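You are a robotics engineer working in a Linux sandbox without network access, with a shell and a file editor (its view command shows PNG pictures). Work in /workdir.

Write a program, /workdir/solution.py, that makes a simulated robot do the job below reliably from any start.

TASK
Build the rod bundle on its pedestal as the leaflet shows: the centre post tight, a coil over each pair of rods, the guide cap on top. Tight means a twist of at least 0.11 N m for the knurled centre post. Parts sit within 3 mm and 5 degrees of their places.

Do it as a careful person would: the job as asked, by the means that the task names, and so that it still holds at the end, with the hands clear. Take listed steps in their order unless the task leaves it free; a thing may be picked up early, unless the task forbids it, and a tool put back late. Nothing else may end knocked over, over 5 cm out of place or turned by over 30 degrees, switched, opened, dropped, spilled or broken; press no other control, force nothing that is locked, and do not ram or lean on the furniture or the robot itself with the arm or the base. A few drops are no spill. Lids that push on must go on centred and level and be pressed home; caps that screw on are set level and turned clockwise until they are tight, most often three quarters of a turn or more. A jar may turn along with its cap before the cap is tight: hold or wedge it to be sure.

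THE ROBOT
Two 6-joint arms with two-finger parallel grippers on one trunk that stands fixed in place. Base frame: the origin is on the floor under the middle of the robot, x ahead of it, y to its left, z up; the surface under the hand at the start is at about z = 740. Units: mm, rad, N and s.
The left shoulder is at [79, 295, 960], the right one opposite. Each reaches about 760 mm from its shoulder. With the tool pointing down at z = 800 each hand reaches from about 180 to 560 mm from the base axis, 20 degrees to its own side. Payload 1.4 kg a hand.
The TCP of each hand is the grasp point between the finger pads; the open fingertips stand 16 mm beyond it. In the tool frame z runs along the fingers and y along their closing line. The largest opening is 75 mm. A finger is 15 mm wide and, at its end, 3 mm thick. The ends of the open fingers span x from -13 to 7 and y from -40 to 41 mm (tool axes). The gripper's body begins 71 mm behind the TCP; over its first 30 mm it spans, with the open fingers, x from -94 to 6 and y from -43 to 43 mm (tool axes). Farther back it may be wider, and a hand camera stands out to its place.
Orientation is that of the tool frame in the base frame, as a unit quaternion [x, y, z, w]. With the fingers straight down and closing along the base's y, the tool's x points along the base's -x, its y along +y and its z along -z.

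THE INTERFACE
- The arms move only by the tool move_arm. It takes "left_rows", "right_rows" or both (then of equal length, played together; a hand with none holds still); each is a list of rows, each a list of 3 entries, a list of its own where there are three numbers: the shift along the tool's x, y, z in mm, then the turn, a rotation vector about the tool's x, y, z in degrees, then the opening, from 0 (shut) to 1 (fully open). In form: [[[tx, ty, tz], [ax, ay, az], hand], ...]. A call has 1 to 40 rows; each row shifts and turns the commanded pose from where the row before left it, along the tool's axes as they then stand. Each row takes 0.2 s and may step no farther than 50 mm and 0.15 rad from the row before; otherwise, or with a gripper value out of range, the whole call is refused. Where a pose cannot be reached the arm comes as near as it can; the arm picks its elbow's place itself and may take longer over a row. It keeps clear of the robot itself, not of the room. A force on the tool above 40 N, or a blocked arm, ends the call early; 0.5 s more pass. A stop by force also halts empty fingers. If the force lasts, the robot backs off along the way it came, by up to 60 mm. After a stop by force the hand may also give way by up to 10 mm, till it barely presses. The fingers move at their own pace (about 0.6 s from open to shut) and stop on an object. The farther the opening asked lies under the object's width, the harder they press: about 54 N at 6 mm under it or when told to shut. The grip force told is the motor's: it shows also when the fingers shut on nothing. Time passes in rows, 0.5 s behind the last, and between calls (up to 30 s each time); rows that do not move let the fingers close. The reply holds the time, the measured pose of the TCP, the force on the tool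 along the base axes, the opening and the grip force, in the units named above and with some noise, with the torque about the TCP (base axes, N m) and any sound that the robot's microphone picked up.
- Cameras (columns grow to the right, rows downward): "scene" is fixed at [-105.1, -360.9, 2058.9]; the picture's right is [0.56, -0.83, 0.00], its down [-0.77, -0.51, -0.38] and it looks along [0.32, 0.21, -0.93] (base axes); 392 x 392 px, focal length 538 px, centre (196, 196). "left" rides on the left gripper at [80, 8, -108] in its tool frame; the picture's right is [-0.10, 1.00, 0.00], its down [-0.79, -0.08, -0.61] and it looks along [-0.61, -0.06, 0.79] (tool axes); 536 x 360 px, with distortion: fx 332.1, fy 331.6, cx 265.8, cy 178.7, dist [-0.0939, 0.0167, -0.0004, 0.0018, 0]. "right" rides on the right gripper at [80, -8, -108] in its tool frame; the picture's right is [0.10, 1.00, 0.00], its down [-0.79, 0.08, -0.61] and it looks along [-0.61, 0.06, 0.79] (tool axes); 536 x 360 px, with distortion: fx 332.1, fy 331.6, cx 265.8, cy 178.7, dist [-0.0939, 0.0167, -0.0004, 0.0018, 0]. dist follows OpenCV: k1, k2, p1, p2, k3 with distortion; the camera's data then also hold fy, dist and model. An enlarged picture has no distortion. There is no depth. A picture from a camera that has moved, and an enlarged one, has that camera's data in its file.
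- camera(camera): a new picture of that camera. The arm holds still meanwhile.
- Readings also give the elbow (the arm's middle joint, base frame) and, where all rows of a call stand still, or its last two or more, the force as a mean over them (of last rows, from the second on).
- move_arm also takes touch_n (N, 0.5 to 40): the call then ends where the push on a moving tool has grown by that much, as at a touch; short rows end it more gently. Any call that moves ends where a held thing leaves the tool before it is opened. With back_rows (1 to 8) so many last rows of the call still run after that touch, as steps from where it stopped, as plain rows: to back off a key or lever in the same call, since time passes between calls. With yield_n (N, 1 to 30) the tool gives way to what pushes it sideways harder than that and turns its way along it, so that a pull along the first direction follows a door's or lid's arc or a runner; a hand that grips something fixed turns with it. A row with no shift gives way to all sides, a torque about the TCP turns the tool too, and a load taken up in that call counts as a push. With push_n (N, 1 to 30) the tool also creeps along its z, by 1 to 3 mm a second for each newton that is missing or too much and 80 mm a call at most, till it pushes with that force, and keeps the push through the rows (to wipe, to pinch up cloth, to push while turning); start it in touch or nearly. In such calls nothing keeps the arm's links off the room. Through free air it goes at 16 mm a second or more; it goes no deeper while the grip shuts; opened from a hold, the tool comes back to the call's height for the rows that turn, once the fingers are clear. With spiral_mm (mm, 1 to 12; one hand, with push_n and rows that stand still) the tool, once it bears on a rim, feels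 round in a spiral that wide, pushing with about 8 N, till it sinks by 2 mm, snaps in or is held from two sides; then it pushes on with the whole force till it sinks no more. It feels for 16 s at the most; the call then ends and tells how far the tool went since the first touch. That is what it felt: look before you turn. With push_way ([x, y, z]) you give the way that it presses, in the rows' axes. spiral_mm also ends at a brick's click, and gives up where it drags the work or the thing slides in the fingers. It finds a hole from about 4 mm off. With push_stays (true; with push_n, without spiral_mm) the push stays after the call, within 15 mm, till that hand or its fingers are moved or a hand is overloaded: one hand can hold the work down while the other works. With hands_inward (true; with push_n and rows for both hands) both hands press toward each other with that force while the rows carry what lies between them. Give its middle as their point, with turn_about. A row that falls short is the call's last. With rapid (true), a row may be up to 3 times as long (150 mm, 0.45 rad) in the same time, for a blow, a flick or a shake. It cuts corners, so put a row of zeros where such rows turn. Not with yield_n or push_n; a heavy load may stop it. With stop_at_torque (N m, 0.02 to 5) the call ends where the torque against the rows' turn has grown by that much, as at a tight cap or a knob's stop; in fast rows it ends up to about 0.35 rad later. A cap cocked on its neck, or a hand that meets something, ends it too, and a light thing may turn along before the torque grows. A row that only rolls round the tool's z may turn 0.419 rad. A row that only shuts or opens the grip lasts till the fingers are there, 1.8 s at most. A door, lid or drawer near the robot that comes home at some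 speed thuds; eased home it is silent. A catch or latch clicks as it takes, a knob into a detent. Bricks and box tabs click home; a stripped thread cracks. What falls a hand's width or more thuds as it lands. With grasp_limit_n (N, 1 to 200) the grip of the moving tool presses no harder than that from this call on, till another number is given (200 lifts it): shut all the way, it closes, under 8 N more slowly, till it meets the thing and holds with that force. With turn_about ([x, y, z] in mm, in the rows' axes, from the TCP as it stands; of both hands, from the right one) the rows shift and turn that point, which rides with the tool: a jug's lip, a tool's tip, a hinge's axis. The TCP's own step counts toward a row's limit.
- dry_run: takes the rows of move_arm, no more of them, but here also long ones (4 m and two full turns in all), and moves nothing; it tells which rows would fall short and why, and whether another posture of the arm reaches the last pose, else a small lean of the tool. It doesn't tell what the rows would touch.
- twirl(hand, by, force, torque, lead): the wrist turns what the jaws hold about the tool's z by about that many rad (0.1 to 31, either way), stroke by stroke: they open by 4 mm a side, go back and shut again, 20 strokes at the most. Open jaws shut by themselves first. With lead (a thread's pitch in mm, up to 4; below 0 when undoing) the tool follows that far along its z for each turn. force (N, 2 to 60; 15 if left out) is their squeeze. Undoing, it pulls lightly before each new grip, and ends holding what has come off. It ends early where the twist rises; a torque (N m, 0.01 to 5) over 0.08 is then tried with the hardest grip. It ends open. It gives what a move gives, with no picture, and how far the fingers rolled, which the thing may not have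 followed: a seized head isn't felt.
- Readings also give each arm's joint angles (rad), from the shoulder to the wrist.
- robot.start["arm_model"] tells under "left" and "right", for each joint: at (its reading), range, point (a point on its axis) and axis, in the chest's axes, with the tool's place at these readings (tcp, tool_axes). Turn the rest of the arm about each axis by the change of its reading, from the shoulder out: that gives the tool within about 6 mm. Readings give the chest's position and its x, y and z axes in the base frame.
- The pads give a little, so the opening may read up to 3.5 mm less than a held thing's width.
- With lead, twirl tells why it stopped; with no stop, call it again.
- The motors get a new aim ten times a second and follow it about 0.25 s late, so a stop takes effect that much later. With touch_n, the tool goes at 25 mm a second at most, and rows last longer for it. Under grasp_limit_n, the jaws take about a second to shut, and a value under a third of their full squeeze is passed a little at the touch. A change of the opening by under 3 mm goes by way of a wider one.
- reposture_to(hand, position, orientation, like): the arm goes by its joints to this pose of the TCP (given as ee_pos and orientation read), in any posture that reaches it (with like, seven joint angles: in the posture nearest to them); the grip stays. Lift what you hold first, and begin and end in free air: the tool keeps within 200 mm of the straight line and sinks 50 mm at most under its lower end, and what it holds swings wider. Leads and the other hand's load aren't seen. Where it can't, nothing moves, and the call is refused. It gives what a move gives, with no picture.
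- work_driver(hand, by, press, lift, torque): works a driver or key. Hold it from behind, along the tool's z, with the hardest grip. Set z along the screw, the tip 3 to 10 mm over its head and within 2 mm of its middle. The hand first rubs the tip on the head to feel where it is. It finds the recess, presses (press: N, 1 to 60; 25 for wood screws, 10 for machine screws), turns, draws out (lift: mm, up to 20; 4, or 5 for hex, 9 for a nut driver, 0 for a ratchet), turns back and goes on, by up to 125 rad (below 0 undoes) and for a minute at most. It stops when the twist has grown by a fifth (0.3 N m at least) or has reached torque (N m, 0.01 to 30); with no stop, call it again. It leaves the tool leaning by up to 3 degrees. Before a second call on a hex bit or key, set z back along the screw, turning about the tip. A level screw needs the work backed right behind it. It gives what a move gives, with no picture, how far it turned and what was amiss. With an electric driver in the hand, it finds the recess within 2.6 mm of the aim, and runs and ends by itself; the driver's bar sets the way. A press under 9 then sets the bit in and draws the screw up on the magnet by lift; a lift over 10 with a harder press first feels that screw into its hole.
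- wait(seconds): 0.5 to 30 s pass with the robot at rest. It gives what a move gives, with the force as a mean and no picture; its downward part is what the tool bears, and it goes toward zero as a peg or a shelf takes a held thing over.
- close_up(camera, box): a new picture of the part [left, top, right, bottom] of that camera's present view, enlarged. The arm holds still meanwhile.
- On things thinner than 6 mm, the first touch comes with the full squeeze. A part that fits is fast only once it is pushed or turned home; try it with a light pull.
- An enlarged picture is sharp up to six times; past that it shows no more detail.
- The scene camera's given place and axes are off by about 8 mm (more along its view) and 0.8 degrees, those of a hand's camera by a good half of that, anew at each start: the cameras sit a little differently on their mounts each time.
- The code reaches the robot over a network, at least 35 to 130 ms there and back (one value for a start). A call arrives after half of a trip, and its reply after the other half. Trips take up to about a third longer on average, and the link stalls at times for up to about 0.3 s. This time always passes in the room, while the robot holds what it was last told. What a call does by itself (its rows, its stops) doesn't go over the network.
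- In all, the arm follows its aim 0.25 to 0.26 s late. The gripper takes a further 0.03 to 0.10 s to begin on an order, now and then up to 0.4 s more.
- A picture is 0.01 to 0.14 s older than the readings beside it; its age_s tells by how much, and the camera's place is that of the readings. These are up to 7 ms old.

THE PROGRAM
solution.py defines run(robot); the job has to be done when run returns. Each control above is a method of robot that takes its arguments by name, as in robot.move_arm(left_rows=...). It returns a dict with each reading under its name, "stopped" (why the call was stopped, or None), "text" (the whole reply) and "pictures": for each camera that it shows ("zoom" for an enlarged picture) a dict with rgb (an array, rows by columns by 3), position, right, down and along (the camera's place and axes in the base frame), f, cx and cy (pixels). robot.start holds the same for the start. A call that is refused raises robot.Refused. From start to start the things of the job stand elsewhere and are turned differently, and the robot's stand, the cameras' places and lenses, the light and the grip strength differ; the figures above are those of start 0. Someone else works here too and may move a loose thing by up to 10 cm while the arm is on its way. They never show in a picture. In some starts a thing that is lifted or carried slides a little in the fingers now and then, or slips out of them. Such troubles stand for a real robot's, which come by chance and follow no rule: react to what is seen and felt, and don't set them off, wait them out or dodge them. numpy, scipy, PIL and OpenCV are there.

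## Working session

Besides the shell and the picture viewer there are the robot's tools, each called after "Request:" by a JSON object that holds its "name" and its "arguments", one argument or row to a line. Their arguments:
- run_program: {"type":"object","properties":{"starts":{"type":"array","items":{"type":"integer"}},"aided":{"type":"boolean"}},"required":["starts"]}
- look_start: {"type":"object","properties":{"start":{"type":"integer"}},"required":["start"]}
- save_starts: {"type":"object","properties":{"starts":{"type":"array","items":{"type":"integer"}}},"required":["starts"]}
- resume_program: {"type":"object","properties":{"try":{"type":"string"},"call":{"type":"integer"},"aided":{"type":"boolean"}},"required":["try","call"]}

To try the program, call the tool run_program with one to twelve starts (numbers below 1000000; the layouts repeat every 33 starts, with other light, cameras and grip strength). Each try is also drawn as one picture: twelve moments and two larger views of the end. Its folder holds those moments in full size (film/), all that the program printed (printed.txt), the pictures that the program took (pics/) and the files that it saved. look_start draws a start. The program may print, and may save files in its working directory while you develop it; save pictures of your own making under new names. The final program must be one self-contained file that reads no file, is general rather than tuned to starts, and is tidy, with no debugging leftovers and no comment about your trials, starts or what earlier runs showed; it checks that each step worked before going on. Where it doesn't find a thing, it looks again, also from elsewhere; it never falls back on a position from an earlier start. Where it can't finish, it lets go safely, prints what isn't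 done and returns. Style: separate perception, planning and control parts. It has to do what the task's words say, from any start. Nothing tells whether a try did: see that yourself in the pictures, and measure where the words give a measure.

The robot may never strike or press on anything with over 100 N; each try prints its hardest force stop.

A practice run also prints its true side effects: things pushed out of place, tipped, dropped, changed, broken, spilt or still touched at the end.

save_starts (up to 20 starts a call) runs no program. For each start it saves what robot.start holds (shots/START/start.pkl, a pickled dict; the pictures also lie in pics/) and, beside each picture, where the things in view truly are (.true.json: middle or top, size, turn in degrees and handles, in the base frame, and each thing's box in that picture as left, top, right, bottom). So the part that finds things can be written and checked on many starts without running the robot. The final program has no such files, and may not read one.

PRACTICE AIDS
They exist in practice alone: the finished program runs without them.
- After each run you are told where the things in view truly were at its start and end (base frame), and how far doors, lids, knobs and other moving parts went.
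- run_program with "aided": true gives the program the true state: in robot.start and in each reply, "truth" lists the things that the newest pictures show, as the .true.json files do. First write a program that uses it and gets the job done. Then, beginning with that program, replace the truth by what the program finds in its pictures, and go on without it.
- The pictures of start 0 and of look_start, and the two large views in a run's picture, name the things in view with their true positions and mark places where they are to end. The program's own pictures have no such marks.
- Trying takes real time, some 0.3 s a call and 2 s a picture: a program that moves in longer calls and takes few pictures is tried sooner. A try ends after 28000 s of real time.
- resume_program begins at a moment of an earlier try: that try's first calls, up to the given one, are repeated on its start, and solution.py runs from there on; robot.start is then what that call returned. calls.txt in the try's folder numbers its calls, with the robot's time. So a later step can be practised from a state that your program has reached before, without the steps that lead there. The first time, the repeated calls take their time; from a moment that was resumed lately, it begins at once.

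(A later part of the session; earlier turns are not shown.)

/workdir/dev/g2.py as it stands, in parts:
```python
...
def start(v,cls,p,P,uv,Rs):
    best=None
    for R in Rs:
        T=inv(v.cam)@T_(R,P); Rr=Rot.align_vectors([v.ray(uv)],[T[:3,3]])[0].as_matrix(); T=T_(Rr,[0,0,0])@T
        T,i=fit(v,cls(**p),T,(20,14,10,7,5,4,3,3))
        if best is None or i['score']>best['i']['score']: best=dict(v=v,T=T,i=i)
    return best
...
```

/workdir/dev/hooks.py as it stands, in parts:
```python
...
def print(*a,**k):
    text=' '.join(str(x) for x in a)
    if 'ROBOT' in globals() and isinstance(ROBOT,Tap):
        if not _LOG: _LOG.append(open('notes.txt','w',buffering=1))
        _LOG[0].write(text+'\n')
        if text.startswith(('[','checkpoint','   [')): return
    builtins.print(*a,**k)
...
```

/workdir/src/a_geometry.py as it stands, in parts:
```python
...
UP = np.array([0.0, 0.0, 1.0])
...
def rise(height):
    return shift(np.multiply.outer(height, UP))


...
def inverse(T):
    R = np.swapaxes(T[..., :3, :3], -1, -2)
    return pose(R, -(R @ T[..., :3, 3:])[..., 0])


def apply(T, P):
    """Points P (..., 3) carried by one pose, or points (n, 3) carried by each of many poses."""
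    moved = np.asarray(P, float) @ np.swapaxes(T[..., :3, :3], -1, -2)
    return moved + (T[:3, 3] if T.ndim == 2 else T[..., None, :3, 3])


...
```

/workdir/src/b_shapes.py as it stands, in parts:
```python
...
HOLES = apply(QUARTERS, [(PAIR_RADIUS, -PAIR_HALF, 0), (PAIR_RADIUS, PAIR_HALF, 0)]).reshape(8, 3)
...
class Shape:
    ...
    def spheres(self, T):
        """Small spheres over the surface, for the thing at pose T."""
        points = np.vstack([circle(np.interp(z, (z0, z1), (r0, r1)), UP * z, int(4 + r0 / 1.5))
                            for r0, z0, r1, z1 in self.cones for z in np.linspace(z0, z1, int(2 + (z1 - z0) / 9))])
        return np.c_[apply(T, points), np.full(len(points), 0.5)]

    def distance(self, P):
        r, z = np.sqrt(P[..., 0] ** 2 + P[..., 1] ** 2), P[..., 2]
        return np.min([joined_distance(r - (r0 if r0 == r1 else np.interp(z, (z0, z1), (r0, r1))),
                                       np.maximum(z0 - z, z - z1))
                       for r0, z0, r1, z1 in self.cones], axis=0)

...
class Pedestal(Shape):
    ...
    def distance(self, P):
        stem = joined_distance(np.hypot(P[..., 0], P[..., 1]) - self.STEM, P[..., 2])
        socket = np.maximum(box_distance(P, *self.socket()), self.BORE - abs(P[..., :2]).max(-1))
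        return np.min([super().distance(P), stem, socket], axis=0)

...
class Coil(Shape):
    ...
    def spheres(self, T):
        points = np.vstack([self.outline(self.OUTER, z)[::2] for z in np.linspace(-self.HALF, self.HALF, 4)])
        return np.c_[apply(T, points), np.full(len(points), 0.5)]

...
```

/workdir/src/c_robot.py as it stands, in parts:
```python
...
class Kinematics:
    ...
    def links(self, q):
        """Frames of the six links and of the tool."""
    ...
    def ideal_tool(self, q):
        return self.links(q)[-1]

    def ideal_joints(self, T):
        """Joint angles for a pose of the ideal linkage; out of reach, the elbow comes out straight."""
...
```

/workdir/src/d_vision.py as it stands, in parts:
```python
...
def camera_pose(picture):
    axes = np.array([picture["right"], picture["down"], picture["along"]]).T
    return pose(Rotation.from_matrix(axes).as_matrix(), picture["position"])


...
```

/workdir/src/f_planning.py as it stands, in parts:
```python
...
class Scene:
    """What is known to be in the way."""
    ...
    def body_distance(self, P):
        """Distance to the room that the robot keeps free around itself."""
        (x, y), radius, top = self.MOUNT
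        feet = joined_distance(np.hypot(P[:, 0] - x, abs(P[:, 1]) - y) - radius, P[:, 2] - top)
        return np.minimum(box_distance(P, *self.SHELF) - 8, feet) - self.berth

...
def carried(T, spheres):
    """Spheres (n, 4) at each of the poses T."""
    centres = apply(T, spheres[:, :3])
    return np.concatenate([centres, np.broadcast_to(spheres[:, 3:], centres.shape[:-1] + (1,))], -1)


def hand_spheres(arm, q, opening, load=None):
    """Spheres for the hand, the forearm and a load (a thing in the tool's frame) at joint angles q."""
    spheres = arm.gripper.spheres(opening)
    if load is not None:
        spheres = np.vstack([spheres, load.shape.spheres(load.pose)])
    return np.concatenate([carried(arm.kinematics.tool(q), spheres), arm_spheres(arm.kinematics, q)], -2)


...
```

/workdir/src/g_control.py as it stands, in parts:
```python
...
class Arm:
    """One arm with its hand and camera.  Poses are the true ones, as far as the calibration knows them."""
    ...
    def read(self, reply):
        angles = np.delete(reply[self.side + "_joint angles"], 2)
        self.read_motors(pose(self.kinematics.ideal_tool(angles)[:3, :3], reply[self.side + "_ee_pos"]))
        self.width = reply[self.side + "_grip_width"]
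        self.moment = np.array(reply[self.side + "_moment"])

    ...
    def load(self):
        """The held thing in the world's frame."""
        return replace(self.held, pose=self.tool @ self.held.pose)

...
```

View /workdir/v/a.png

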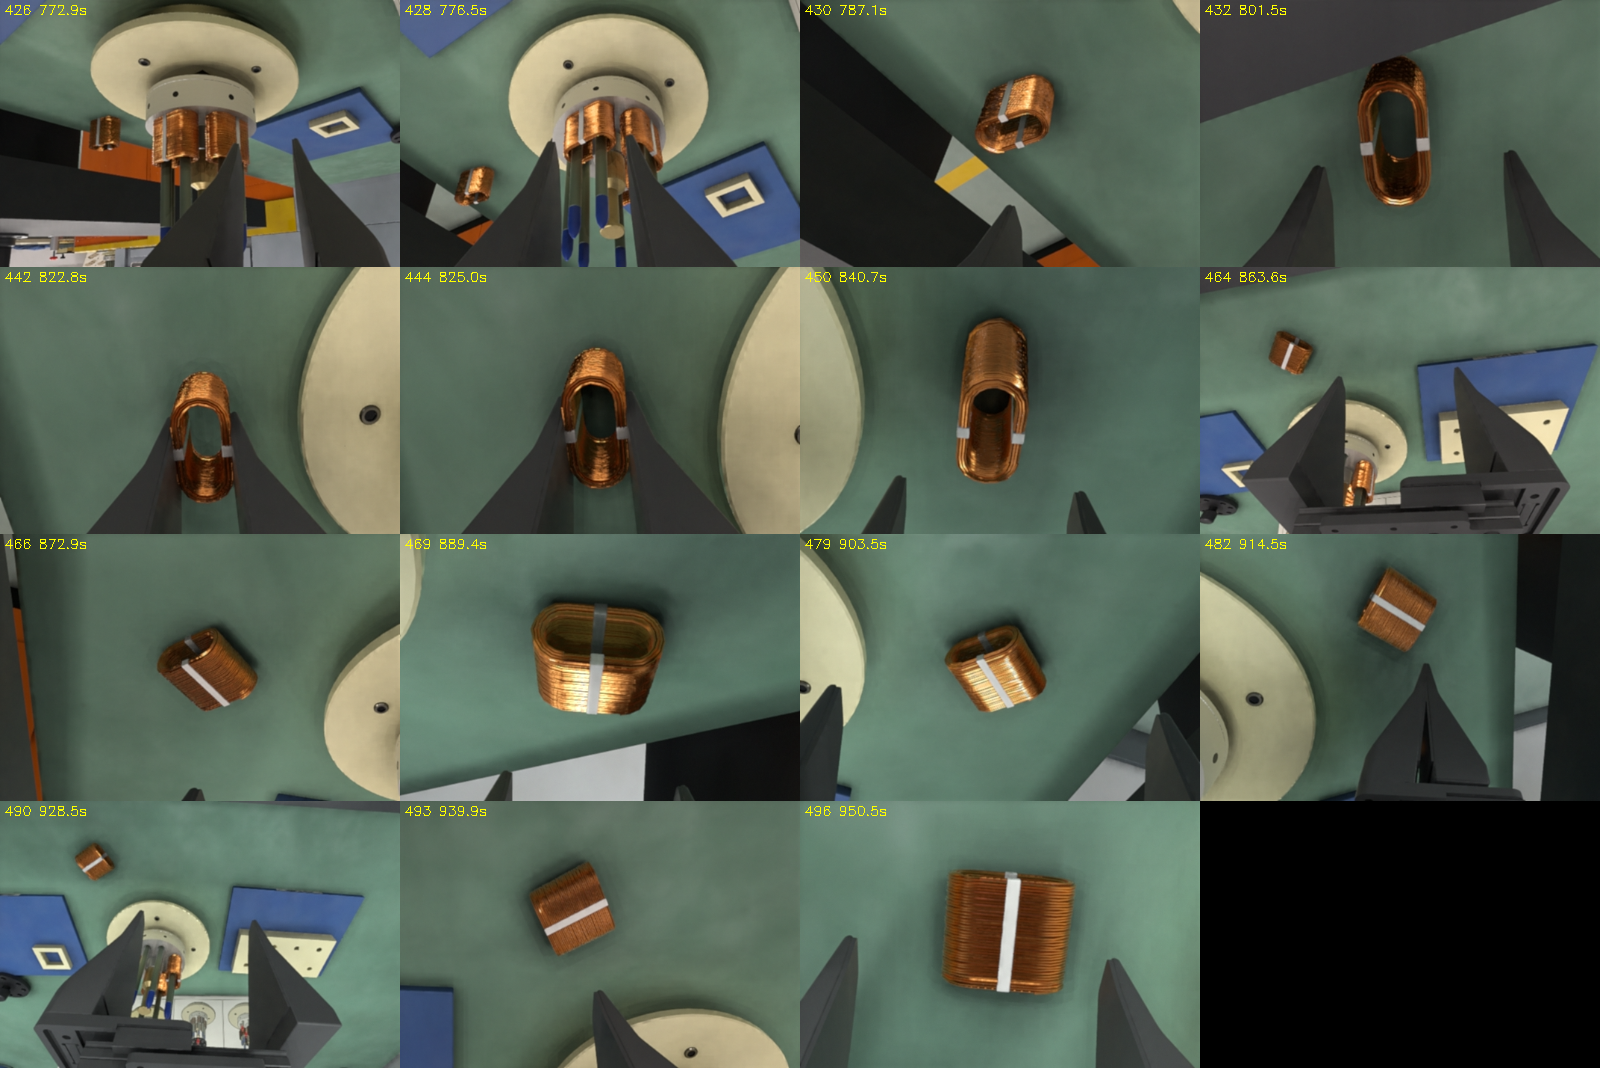

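```bash
cd /workdir; cat > solution.py <<'E'
def run(robot):
    print(robot.start["text"][:1500])
    print(robot.start["stopped"])
    robot.camera(camera="scene")
    robot.camera(camera="right")
    robot.camera(camera="left")
E
```

```text
(no output)
```

Request:
{"name": "resume_program", "arguments": {
  "try": "047_start147",
  "call": 474
}}

```text
start 147: the program ran to its end; ended at 897 s after 3 calls; force stops 0; side effects: rods rod is still touched; picture: runs/048_start147/film.png
truly, at the start (base frame, mm): rod collar middle [365.0, -195.0, 781.0], turned -30.0 degrees; blue-tipped rod middle [374.0, 254.0, 810.0], turned -91.0 degrees; blue-tipped rod middle [373.0, 216.0, 810.0], turned -91.0 degrees; blue-tipped rod middle [372.0, 178.0, 810.0], turned -91.0 degrees; blue-tipped rod middle [372.0, 140.0, 810.0], turned -91.0 degrees; blue-tipped rod middle [418.0, 253.0, 810.0], turned -91.0 degrees; blue-tipped rod middle [417.0, 215.0, 810.0], turned -91.0 degrees; blue-tipped rod middle [416.0, 177.0, 810.0], turned -91.0 degrees; blue-tipped rod middle [416.0, 139.0, 810.0], turned -91.0 degrees; tied copper coil middle [235.0, 41.0, 757.0], turned -106.0 degrees; tied copper coil middle [221.0, 124.0, 757.0], turned 30.0 degrees; tied copper coil middle [498.0, 375.0, 757.0], turned -129.0 degrees; tied copper coil middle [393.0, 361.0, 757.0], turned 6.0 degrees; guide cap middle [516.0, -321.0, 762.0], turned -176.0 degrees; knurled centre post middle [473.0, -191.0, 780.0], turned 147.0 degrees; setting pedestal middle [380.0, -10.0, 761.0], turned -90.0 degrees
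truly, at the end (base frame, mm): rod collar middle [381.0, -10.0, 806.0], turned -90.0 degrees; blue-tipped rod middle [355.0, 0.0, 848.0], turned -169.0 degrees; blue-tipped rod middle [354.0, -19.0, 848.0], turned -139.0 degrees; tied copper coil middle [239.0, -38.0, 750.0], turned -58.0 degrees; tied copper coil middle [383.0, 20.0, 824.0], turned -88.0 degrees; tied copper coil middle [382.0, -38.0, 824.0], turned -92.0 degrees; knurled centre post middle [383.0, -10.0, 859.0], turned 117.0 degrees; setting pedestal middle [380.0, -10.0, 761.0], turned -90.0 degrees; rod board middle [367.0, 198.0, 753.0], turned -91.0 degrees; collar board middle [398.0, -251.0, 749.0], turned -88.0 degrees; bundle leaflet middle [628.0, 16.0, 873.0], turned -88.0 degrees
t: 896.6
left_ee_pos: [309.2, 367.7, 1026.6]
left_orientation: [-0.126, 0.984, 0.018, 0.126]
left_wrist_force: [-2.2, -0.9, -1.0]
left_moment: [-0.02, -0.05, -0.03]
left_grip_width: 75.2
left_grip_force: 0.1
left_joint angles: [-0.264, -0.103, 0.0, 1.724, 1.267, 1.573, -0.009]
left_elbow: [53.5, 301.4, 1225.9]
right_ee_pos: [262.4, -11.4, 783.4]
right_orientation: [0.885, -0.305, -0.292, -0.196]
right_wrist_force: [-4.9, -1.8, 10.3]
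right_moment: [0.46, -0.43, -0.01]
right_grip_width: 48.5
right_grip_force: 0.0
right_joint angles: [0.742, 0.494, 0.0, 2.124, 0.443, 0.855, -1.705]
right_elbow: [166.4, -203.8, 1189.6]
right joints allow a turn about the tool's z of: [4.014, 0.0]
the right forearm leant on something, up to 20 N
chest position: [-0.3, 0.0, 960.0]
chest axes: [[1.0, 0.0, 0.0004], [0.0, 1.0, 0.0001], [-0.0004, -0.0001, 1.0]]
head pan, tilt: [0.01, 1.124]
None
```

```bash
cd /workdir; cp final_v2.py solution.py; ls runs | tail -1; ls runs/048*/pics | tail
```

```text
048_start147
525_scene.json
525_scene.png
526_right.json
526_right.png
527_left.json
527_left.png
```

```bash
cd /workdir; python - <<'E'
import cv2,numpy as np
f=cv2.imread('runs/048_start147/film.png'); print(f.shape)
s=cv2.resize(cv2.imread('runs/048_start147/pics/525_scene.png'),None,fx=2,fy=2,interpolation=cv2.INTER_CUBIC)
l=cv2.imread('runs/048_start147/pics/527_left.png'); r=cv2.imread('runs/048_start147/pics/526_right.png')
W=np.zeros((784+400,1330,3),'uint8'); W[:784,:784]=s; W[:360,790:790+536]=l; W[380:740,790:790+536]=r; W[784:,:1280]=f[600:1000]
cv2.imwrite('v/a.png',W)
E
cat > dev/q50.py <<'E'
exec(open('/workdir/dev/lib.py').read())
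st=pickle.load(open('shots/0/start.pkl','rb'))
class F: start=st
a=Arm(F,'right'); q=np.array([0.742,0.494,2.124,0.443,0.855,-1.705])
for i,f in enumerate(a.kinematics.links(q)): print(i,f[:3,3].round(0))
T=a.kinematics.ideal_tool(q); print(T)
tips=np.array([380,-10,906.])+HOLES
print('tips in tool frame',apply(inverse(T),tips).round(0))
for k in (2,3,4,5): print(k,apply(inverse(a.kinematics.links(q)[k]),tips[[4,5]]).round(0))
S=hand_spheres(a,q,48.)
d=distance(S[:,None,:3],np.vstack([tips-UP*h for h in range(0,100,5)]))-S[:,None,3]-3.7
for i in np.argsort(d.min(1))[:5]: print(i,len(S),S[i].round(0),d[i].min().round(1))
E
python dev/q50.py
```

```text
(1000, 1280, 3)
0 [  60. -300.  960.]
1 [  75. -286.  960.]
2 [ 167. -202. 1192.]
3 [ 296.  -84. 1010.]
4 [300. -80. 936.]
5 [300. -80. 936.]
6 [262. -11. 783.]
[[  0.64  -0.65  -0.4  261.96]
 [ -0.43  -0.74   0.52 -11.44]
 [ -0.64  -0.17  -0.75 783.37]
 [  0.     0.     0.     1.  ]]
tips in tool frame [[  19. -110. -155.]
 [  11. -125. -145.]
 [  -9. -126. -128.]
 [ -21. -113. -120.]
 [ -25.  -87. -122.]
 [ -17.  -73. -132.]
 [   3.  -72. -150.]
 [  15.  -84. -157.]]
2 [[-93.  24. 384.]
 [-81.   9. 378.]]
3 [[-89.  24. 112.]
 [-76.   9. 111.]]
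4 [[-89.  -7.  44.]
 [-76. -17.  34.]]
5 [[ 19. -87.  44.]
 [ 27. -73.  34.]]
475 504 [317. -29. 859.  14.] 17.8
474 504 [311. -21. 847.  14.] 22.9
463 504 [308. -22. 869.  14.] 26.6
477 504 [308. -40. 856.  14.] 30.2
412 504 [312. -13. 832.   6.] 30.8
```

View /workdir/v/a.png

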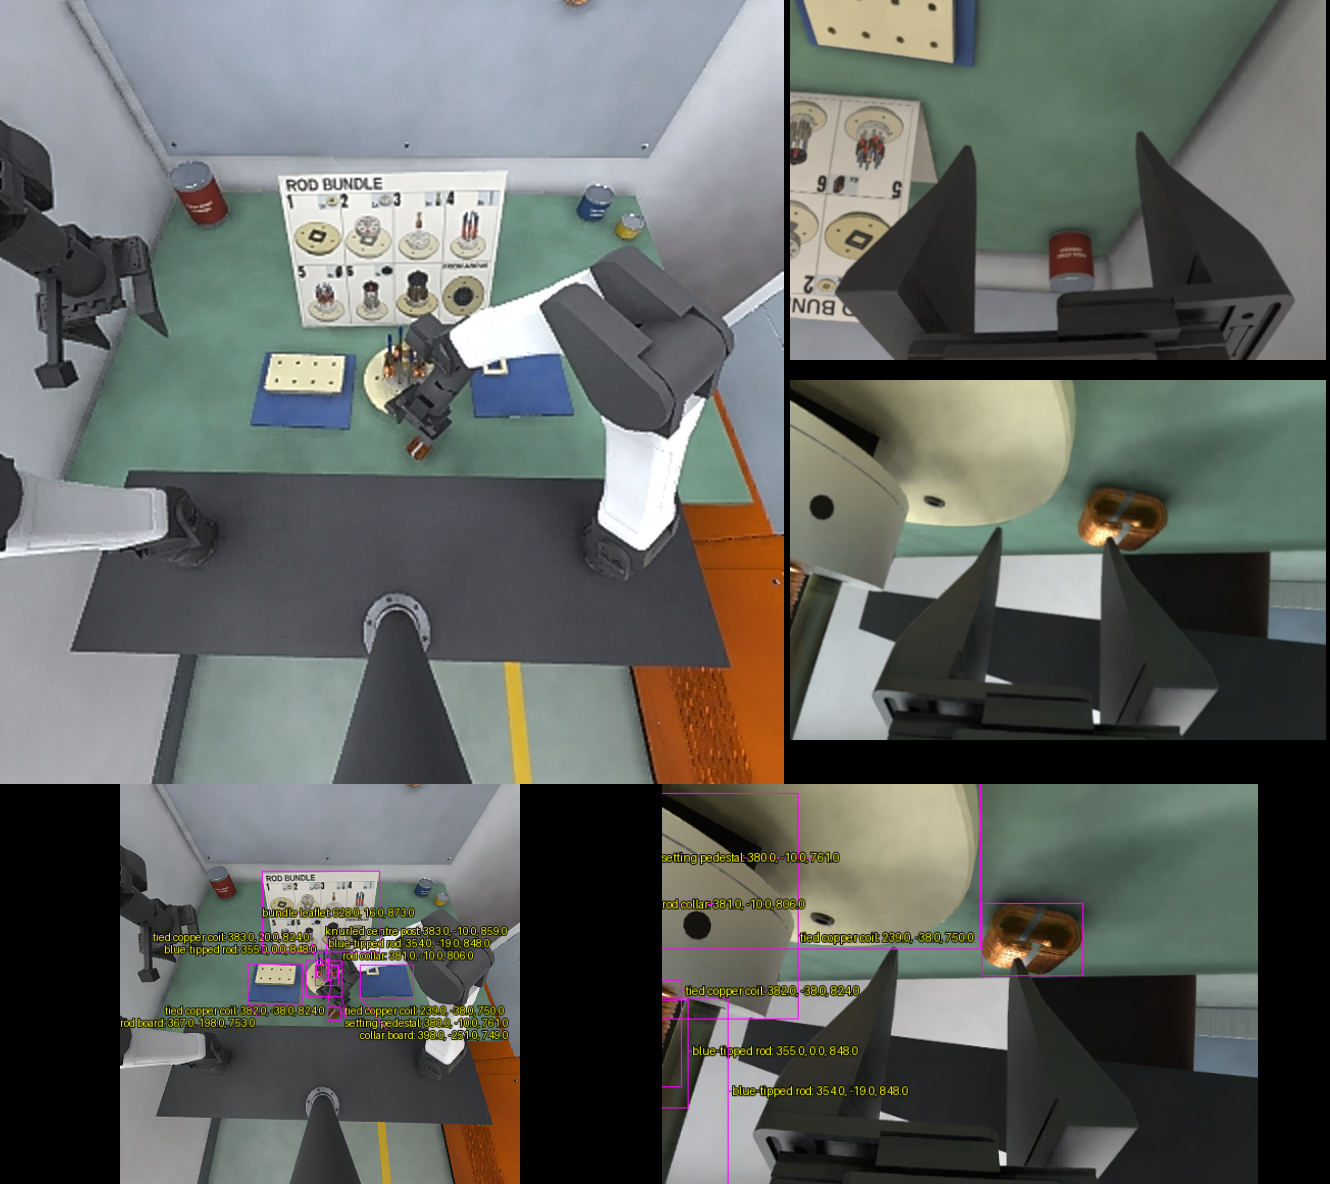

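```bash
cd /workdir; cat >> dev/q50.py <<'E'
sc=Scene()
def ideal_gap(T,op):
    G=carried(T,a.gripper.spheres(op)); d=sc.body_distance(G[:,:3])-G[:,3]; i=np.argmin(d); return d[i].round(1),G[i].round(0),a.gripper.spheres(op)[i].round(0)
print('now',ideal_gap(T,48.))
H=camera_pose(json.load(open('runs/047_start147/pics/518_zoom.json')))@inverse(a.given_mount)
for h in (0,5,25,35,45): print(h,ideal_gap(rise(-float(h))@H,48.), a.kinematics.ideal_joints(rise(-float(h))@H))
E
python dev/q50.py | tail -6; grep -h -o "STOP: .*robot's body.*" runs/*/notes.txt runs/*/printed.txt 2>/dev/null | cut -c1-420 | head; grep -l "leant" runs/*/notes.txt runs/*/printed.txt 2>/dev/null | head -20
cat > dev/q51.py <<'E'
exec(open('/workdir/dev/lib.py').read())
import re
st=pickle.load(open('shots/0/start.pkl','rb'))
class F: start=st
A={s:Arm(F,s) for s in('left','right')}; sc=Scene(); ok=[]; leans=[]; nruns=0
for f in sorted(glob.glob('runs/0[34]*/log.pkl')):
    try: start,log=pickle.load(open(f,'rb'))
    except Exception: continue
    nruns+=1
    for i,(n,k,r) in enumerate(log):
        if n!='move_arm': continue
        s='left' if 'left_rows' in k else 'right'; a=A[s]; t=r['text']
        q=np.delete(r[s+'_joint angles'],2); T=a.kinematics.ideal_tool(q)
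        if T[0,3]<340 and T[2,3]<1000 or 'body' in t:
            G=carried(T,a.gripper.spheres(r[s+'_grip_width'])); d=sc.body_distance(G[:,:3])-G[:,3]; j=np.argmin(d)
            if 'body' in t: print('BODY',f,i+1,d[j].round(1),G[j].round(0),[l for l in t.split('\n') if 'body' in l][0][:200])
            else: ok.append((d[j],f,i+1,G[j].round(0)))
        for l in t.split('\n'):
            if 'leant' in l: print('LEANT',f,i+1,l)
print(nruns)
for o in sorted(ok,key=lambda o:o[0])[:14]: print(round(o[0],1),*o[1:])
E
python dev/q51.py
```

```text
now (np.float64(17.9), array([196., -19., 861.,   6.]), array([-88.,  35., -36.,   6.]))
0 (np.float64(7.7), array([184., -33., 871.,   6.]), array([-69.,  33., -29.,   6.])) [ 0.77  0.38  2.16  0.58  0.88 -1.65]
5 (np.float64(6.1), array([184., -33., 866.,   6.]), array([-69.,  33., -29.,   6.])) [ 0.77  0.39  2.17  0.56  0.88 -1.65]
25 (np.float64(-4.7), array([174., -29., 864.,   6.]), array([-88.,  35., -36.,   6.])) [ 0.77  0.45  2.19  0.48  0.88 -1.65]
35 (np.float64(-4.9), array([174., -29., 854.,   6.]), array([-88.,  35., -36.,   6.])) [ 0.77  0.48  2.19  0.44  0.88 -1.65]
45 (np.float64(-4.9), array([174., -29., 844.,   6.]), array([-88.,  35., -36.,   6.])) [ 0.77  0.51  2.2   0.41  0.88 -1.65]
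STOP: None | right hand out of reach, approached as far as the arm can: row 18 (row 18: the arm would meet the robot's body; short by 6.0 mm and 0.0 rad) / right joints allow a turn about the tool's z of: [2.793, -0.524]
STOP: None | right hand out of reach, approached as far as the arm can: row 8 (row 8: the arm would meet the robot's body; short by 4.0 mm and 0.105 rad) / right joints allow a turn about the tool's z of: [2.094, -1.047]
STOP: None | right hand out of reach, approached as far as the arm can: row 1 (row 1: the arm would meet the robot's body; short by 9.0 mm and 0.0 rad) / right joints allow a turn about the tool's z of: [2.269, 0.0]
STOP: None | right hand out of reach, approached as far as the arm can: row 1 (row 1: the arm would meet the robot's body; short by 6.0 mm and 0.0 rad) / right joints allow a turn about the tool's z of: [2.269, 0.0]
runs/027_start51/printed.txt
runs/048_start147/printed.txt
LEANT runs/041_start103/log.pkl 416 the right forearm leant on something, up to 7 N
LEANT runs/041_start103/log.pkl 417 the right forearm leant on something, up to 14 N
LEANT runs/041_start103/log.pkl 418 the right forearm leant on something, up to 19 N
LEANT runs/041_start103/log.pkl 419 the right forearm leant on something, up to 23 N
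LEANT runs/041_start103/log.pkl 420 the right forearm leant on something, up to 24 N
LEANT runs/041_start103/log.pkl 421 the right forearm leant on something, up to 24 N
LEANT runs/041_start103/log.pkl 422 the right forearm leant on something, up to 24 N
LEANT runs/041_start103/log.pkl 423 the right forearm leant on something, up to 24 N
BODY runs/042_start127/log.pkl 355 -4.8 [173. 176. 866.   6.] right hand out of reach, approached as far as the arm can: row 1 (row 1: the arm would meet the robot's body; short by 9.0 mm and 0.0 rad)
BODY runs/042_start127/log.pkl 361 -2.6 [176. 172. 864.   6.] right hand out of reach, approached as far as the arm can: row 1 (row 1: the arm would meet the robot's body; short by 6.0 mm and 0.0 rad)
41
-9.3 runs/043_start99/log.pkl 130 [178. 109. 820.  14.]
-8.6 runs/043_start99/log.pkl 131 [178. 110. 821.  14.]
-8.0 runs/043_start99/log.pkl 132 [179. 109. 821.  14.]
-7.8 runs/043_start99/log.pkl 128 [179. 108. 841.  14.]
-4.6 runs/042_start127/log.pkl 354 [173. 175. 867.   6.]
-4.6 runs/043_start99/log.pkl 127 [181. 110. 868.  14.]
-3.8 runs/042_start127/log.pkl 395 [182. 162. 868.  14.]
-3.4 runs/043_start114/log.pkl 391 [184.  53. 862.  14.]
-3.2 runs/043_start114/log.pkl 390 [184.  53. 863.  14.]
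-3.2 runs/042_start127/log.pkl 396 [184. 157. 862.  14.]
-3.2 runs/040_start102/log.pkl 392 [175. -80. 854.   6.]
-2.9 runs/043_start114/log.pkl 392 [184.  54. 863.  14.]
-2.9 runs/042_start127/log.pkl 398 [184. 157. 862.  14.]
-2.8 runs/042_start127/log.pkl 394 [176. 168. 860.   6.]
```

```bash
cd /workdir && ls && wc -l src/*.py solution.py && cmp solution.py final_v2.py && echo same && ls runs | tail -20
```

```text
build.sh
dev
final.sh
final_v1.py
final_v2.py
mont.py
pics
runs
shots
solution.py
src
src_old1
src_old10
src_old11
src_old12
src_old13
src_old2
src_old3
src_old4
src_old5
src_old6
src_old7
src_old8
src_old9
start0
tab.py
v
   105 src/a_geometry.py
   438 src/b_shapes.py
   128 src/c_robot.py
   169 src/d_vision.py
   481 src/e_finding.py
   725 src/f_planning.py
   200 src/g_control.py
   673 src/h_job.py
  2884 solution.py
  5803 total
same
043_start125
043_start126
043_start130
043_start99
044_start99
045_start125
046_start125
047_start132
047_start133
047_start135
047_start139
047_start140
047_start144
047_start147
047_start149
047_start152
047_start153
047_start158
047_start161
048_start147
```

```bash
cd /workdir && cat src/c_robot.py
```

```text
# =====================================================================================
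# Model of the robot
# =====================================================================================
class Kinematics:
    """One arm: the ideal linkage that the readings follow, and the true one as calibrated."""

    SHOULDER, UPPER_ARM, FOREARM, WRIST, TCP = 20.0, 264.0, (-60.0, 0.0, 245.0), 74.0, (44.0, 0.0, 166.3)
    LOW = np.array([-2.58, -1.53, 0.36, -1.53, 0.04, -2.05])
    HIGH = np.array([3.01, 2.05, 3.05, 1.53, 3.10, 2.05])
    MASSES = ((1, 1.2, (0, 0, 132)), (2, 0.9, (-50, 0, 120)), (3, 0.45, (0, 0, 50)),
              (4, 0.35, (0, 0, 20)), (5, 0.7, (10, 0, 70)))
    # Expected size of the errors: joint offsets, sag per N m, place of the base, place of the tool.
    ERROR_SIZE = np.r_[[2.5 * DEG] * 6, np.array([0.01, 0.15, 0.2, 0.6, 0.6, 0.6]) * DEG,
                       12, 4, 5, np.array([0.4, 1.2, 0.1]) * DEG, [1.5] * 3, [0.5 * DEG] * 3]

    def __init__(self, side):
        self.sign = 1.0 if side == "right" else -1.0
        self.base = np.array([60.0, -300.0 * self.sign, 960.0])
        self.errors = np.zeros(24)

    def links(self, q):
        """Frames of the six links and of the tool."""
        q = np.moveaxis(q, -1, 0)
        frames = [shift(self.base) @ turn("z", self.sign * q[0])]
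        for offset, joint in (((self.SHOULDER, 0, 0), turn("y", q[1])),
                              ((0, 0, self.UPPER_ARM), turn("y", q[2])),
                              (self.FOREARM, turn("y", q[3])),
                              ((0, 0, self.WRIST), turn("x", self.sign * (q[4] - np.pi / 2))),
                              ((0, 0, 0), turn("z", self.sign * q[5])),
                              (self.TCP, np.eye(4))):
            frames.append(frames[-1] @ shift(offset) @ joint)
        return frames

    def ideal_tool(self, q):
        return self.links(q)[-1]

    def ideal_joints(self, T):
        """Joint angles for a pose of the ideal linkage; out of reach, the elbow comes out straight."""
        wrist = T[..., :3, 3] - T[..., :3, :3] @ self.TCP - self.base
        swing = np.arctan2(wrist[..., 1], wrist[..., 0])
        R = turn("z", -swing) @ T
        pitch = (np.arctan2(R[..., 0, 2], R[..., 2, 2]) + 1) % (2 * np.pi) - 1
        lean = -np.arcsin(np.clip(R[..., 1, 2], -1, 1))
        roll = np.arctan2(R[..., 1, 0], R[..., 1, 1])
        x = np.hypot(wrist[..., 0], wrist[..., 1]) - self.SHOULDER - self.WRIST * np.sin(pitch)
        z = wrist[..., 2] - self.WRIST * np.cos(pitch)
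        a, b = self.UPPER_ARM, np.linalg.norm(self.FOREARM)
        bend = np.arccos(np.clip((x * x + z * z - a * a - b * b) / (2 * a * b), -1, 1))
        shoulder = np.arctan2(x, z) - np.arctan2(b * np.sin(bend), a + b * np.cos(bend))
        elbow = bend + np.arctan2(-self.FOREARM[0], self.FOREARM[2])
        return np.stack([self.sign * swing, shoulder, elbow, pitch - shoulder - elbow,
                         np.pi / 2 + self.sign * lean, self.sign * roll], -1)

    def gravity_torque(self, q):
        frames, torque = self.links(q), np.zeros(np.shape(q))
        for link, mass, centre in self.MASSES:
            place = frames[link][..., :3, :] @ np.r_[centre, 1]
            for joint, axis, sign in ((1, 1, 1), (2, 1, 1), (3, 1, 1), (4, 0, self.sign), (5, 2, self.sign)):
                if joint <= link:
                    moment = np.cross(place - frames[joint][..., :3, 3], -9.81e-3 * mass * UP)
                    torque[..., joint] += sign * (moment * frames[joint][..., :3, axis]).sum(-1)
        return torque

    def _ends(self):
        return turned_about(np.eye(4), twist(self.errors[12:18]), self.base), twist(self.errors[18:])

    def tool(self, q, torque=None):
        """Where the tool truly is at these readings."""
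        torque = self.gravity_torque(q) if torque is None else torque
        base, tool = self._ends()
        return base @ self.ideal_tool(q + self.errors[:6] + self.errors[6:12] * torque) @ tool

    def joints(self, T):
        """The readings at which the tool truly is at T."""
        base, tool = self._ends()
        q = self.ideal_joints(inverse(base) @ T @ inverse(tool)) - self.errors[:6]
        return q - self.errors[6:12] * self.gravity_torque(q)

    def margin(self, q):
        """How far the joints are from their limits and the elbow from being straight."""
        stretched = q[..., 2] + self.errors[2] - self.LOW[2]
        return np.minimum(np.minimum(q - self.LOW, self.HIGH - q).min(-1), stretched)


class Gripper:
    """The hand in the tool's frame: convex pieces for what it hides, spheres for what it may touch."""

    FULL = 75.0
    # Cuts through a finger: z, least x, greatest x, thickness.
    CUTS = np.array([(16, -3.7, 7, 2.85), (0, -17.8, 7.5, 5.35), (-12, -34, 7.5, 7.4), (-22, -51, 7.5, 11.5),
                     (-35, -94, 7.5, 16.5), (-58, -94, 7.5, 22)])

    def __init__(self, camera_place):
        finger = []
        for z in np.r_[16:-23:-3.8, -29:-59:-7]:
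            low, high, thick = (np.interp(-z, -self.CUTS[:, 0], self.CUTS[:, k]) for k in (1, 2, 3))
            radius = min(thick / 2, 5.5)
            along = np.linspace(low + radius, high - radius, int((high - low) / max(3.5, 1.5 * radius)) + 1)
            finger += [(x, y, z, radius) for x in along for y in {radius, thick - radius}]
        self.finger = np.array(finger)
        body = [(x, y, z, 14) for x in np.linspace(-82, -5, 6) for y in np.linspace(-36, 36, 6) for z in (-72, -88)]
        body += [(-44, 0, z, 33) for z in (-105, -130, -155)]
        body += [(*(camera_place + (4, 0, -6)), 23)]
        body += [(*p, 12) for p in np.linspace(camera_place + (0, 0, -12), (-10, 0, -110), 7)]
        self.body = np.array(body)

    def spheres(self, opening):
        finger = self.finger + (0, opening / 2, 0, 0)
        return np.vstack([finger, finger * (1, -1, 1, 1), self.body])

    def pieces(self, opening):
        pieces = [np.array([(x, y, z) for x in (-95, 8) for y in (-50, 50) for z in (-56, -95)])]
        for side in (1, -1):
            for cuts in zip(self.CUTS, self.CUTS[1:]):
                pieces.append(np.array([(x, side * (opening / 2 + y), z) for z, low, high, thick in cuts
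                                        for x in (low, high) for y in (0, thick)]))
        return pieces


def arm_spheres(kinematics, q):
    """Spheres around the forearm and the wrist, for each row of joint angles."""
    frames = kinematics.links(q)
    along = [(2, (-60, 0, z), 40) for z in (0, 60, 120, 180, 245)] + [(3, (0, 0, 35), 42), (4, (0, 0, 0), 42)]
    centres = np.stack([frames[link][..., :3, :] @ np.r_[p, 1] for link, p, _ in along], -2)
    radii = np.broadcast_to([[r] for *_, r in along], centres.shape[:-1] + (1,))
    return np.concatenate([centres, radii], -1)
```

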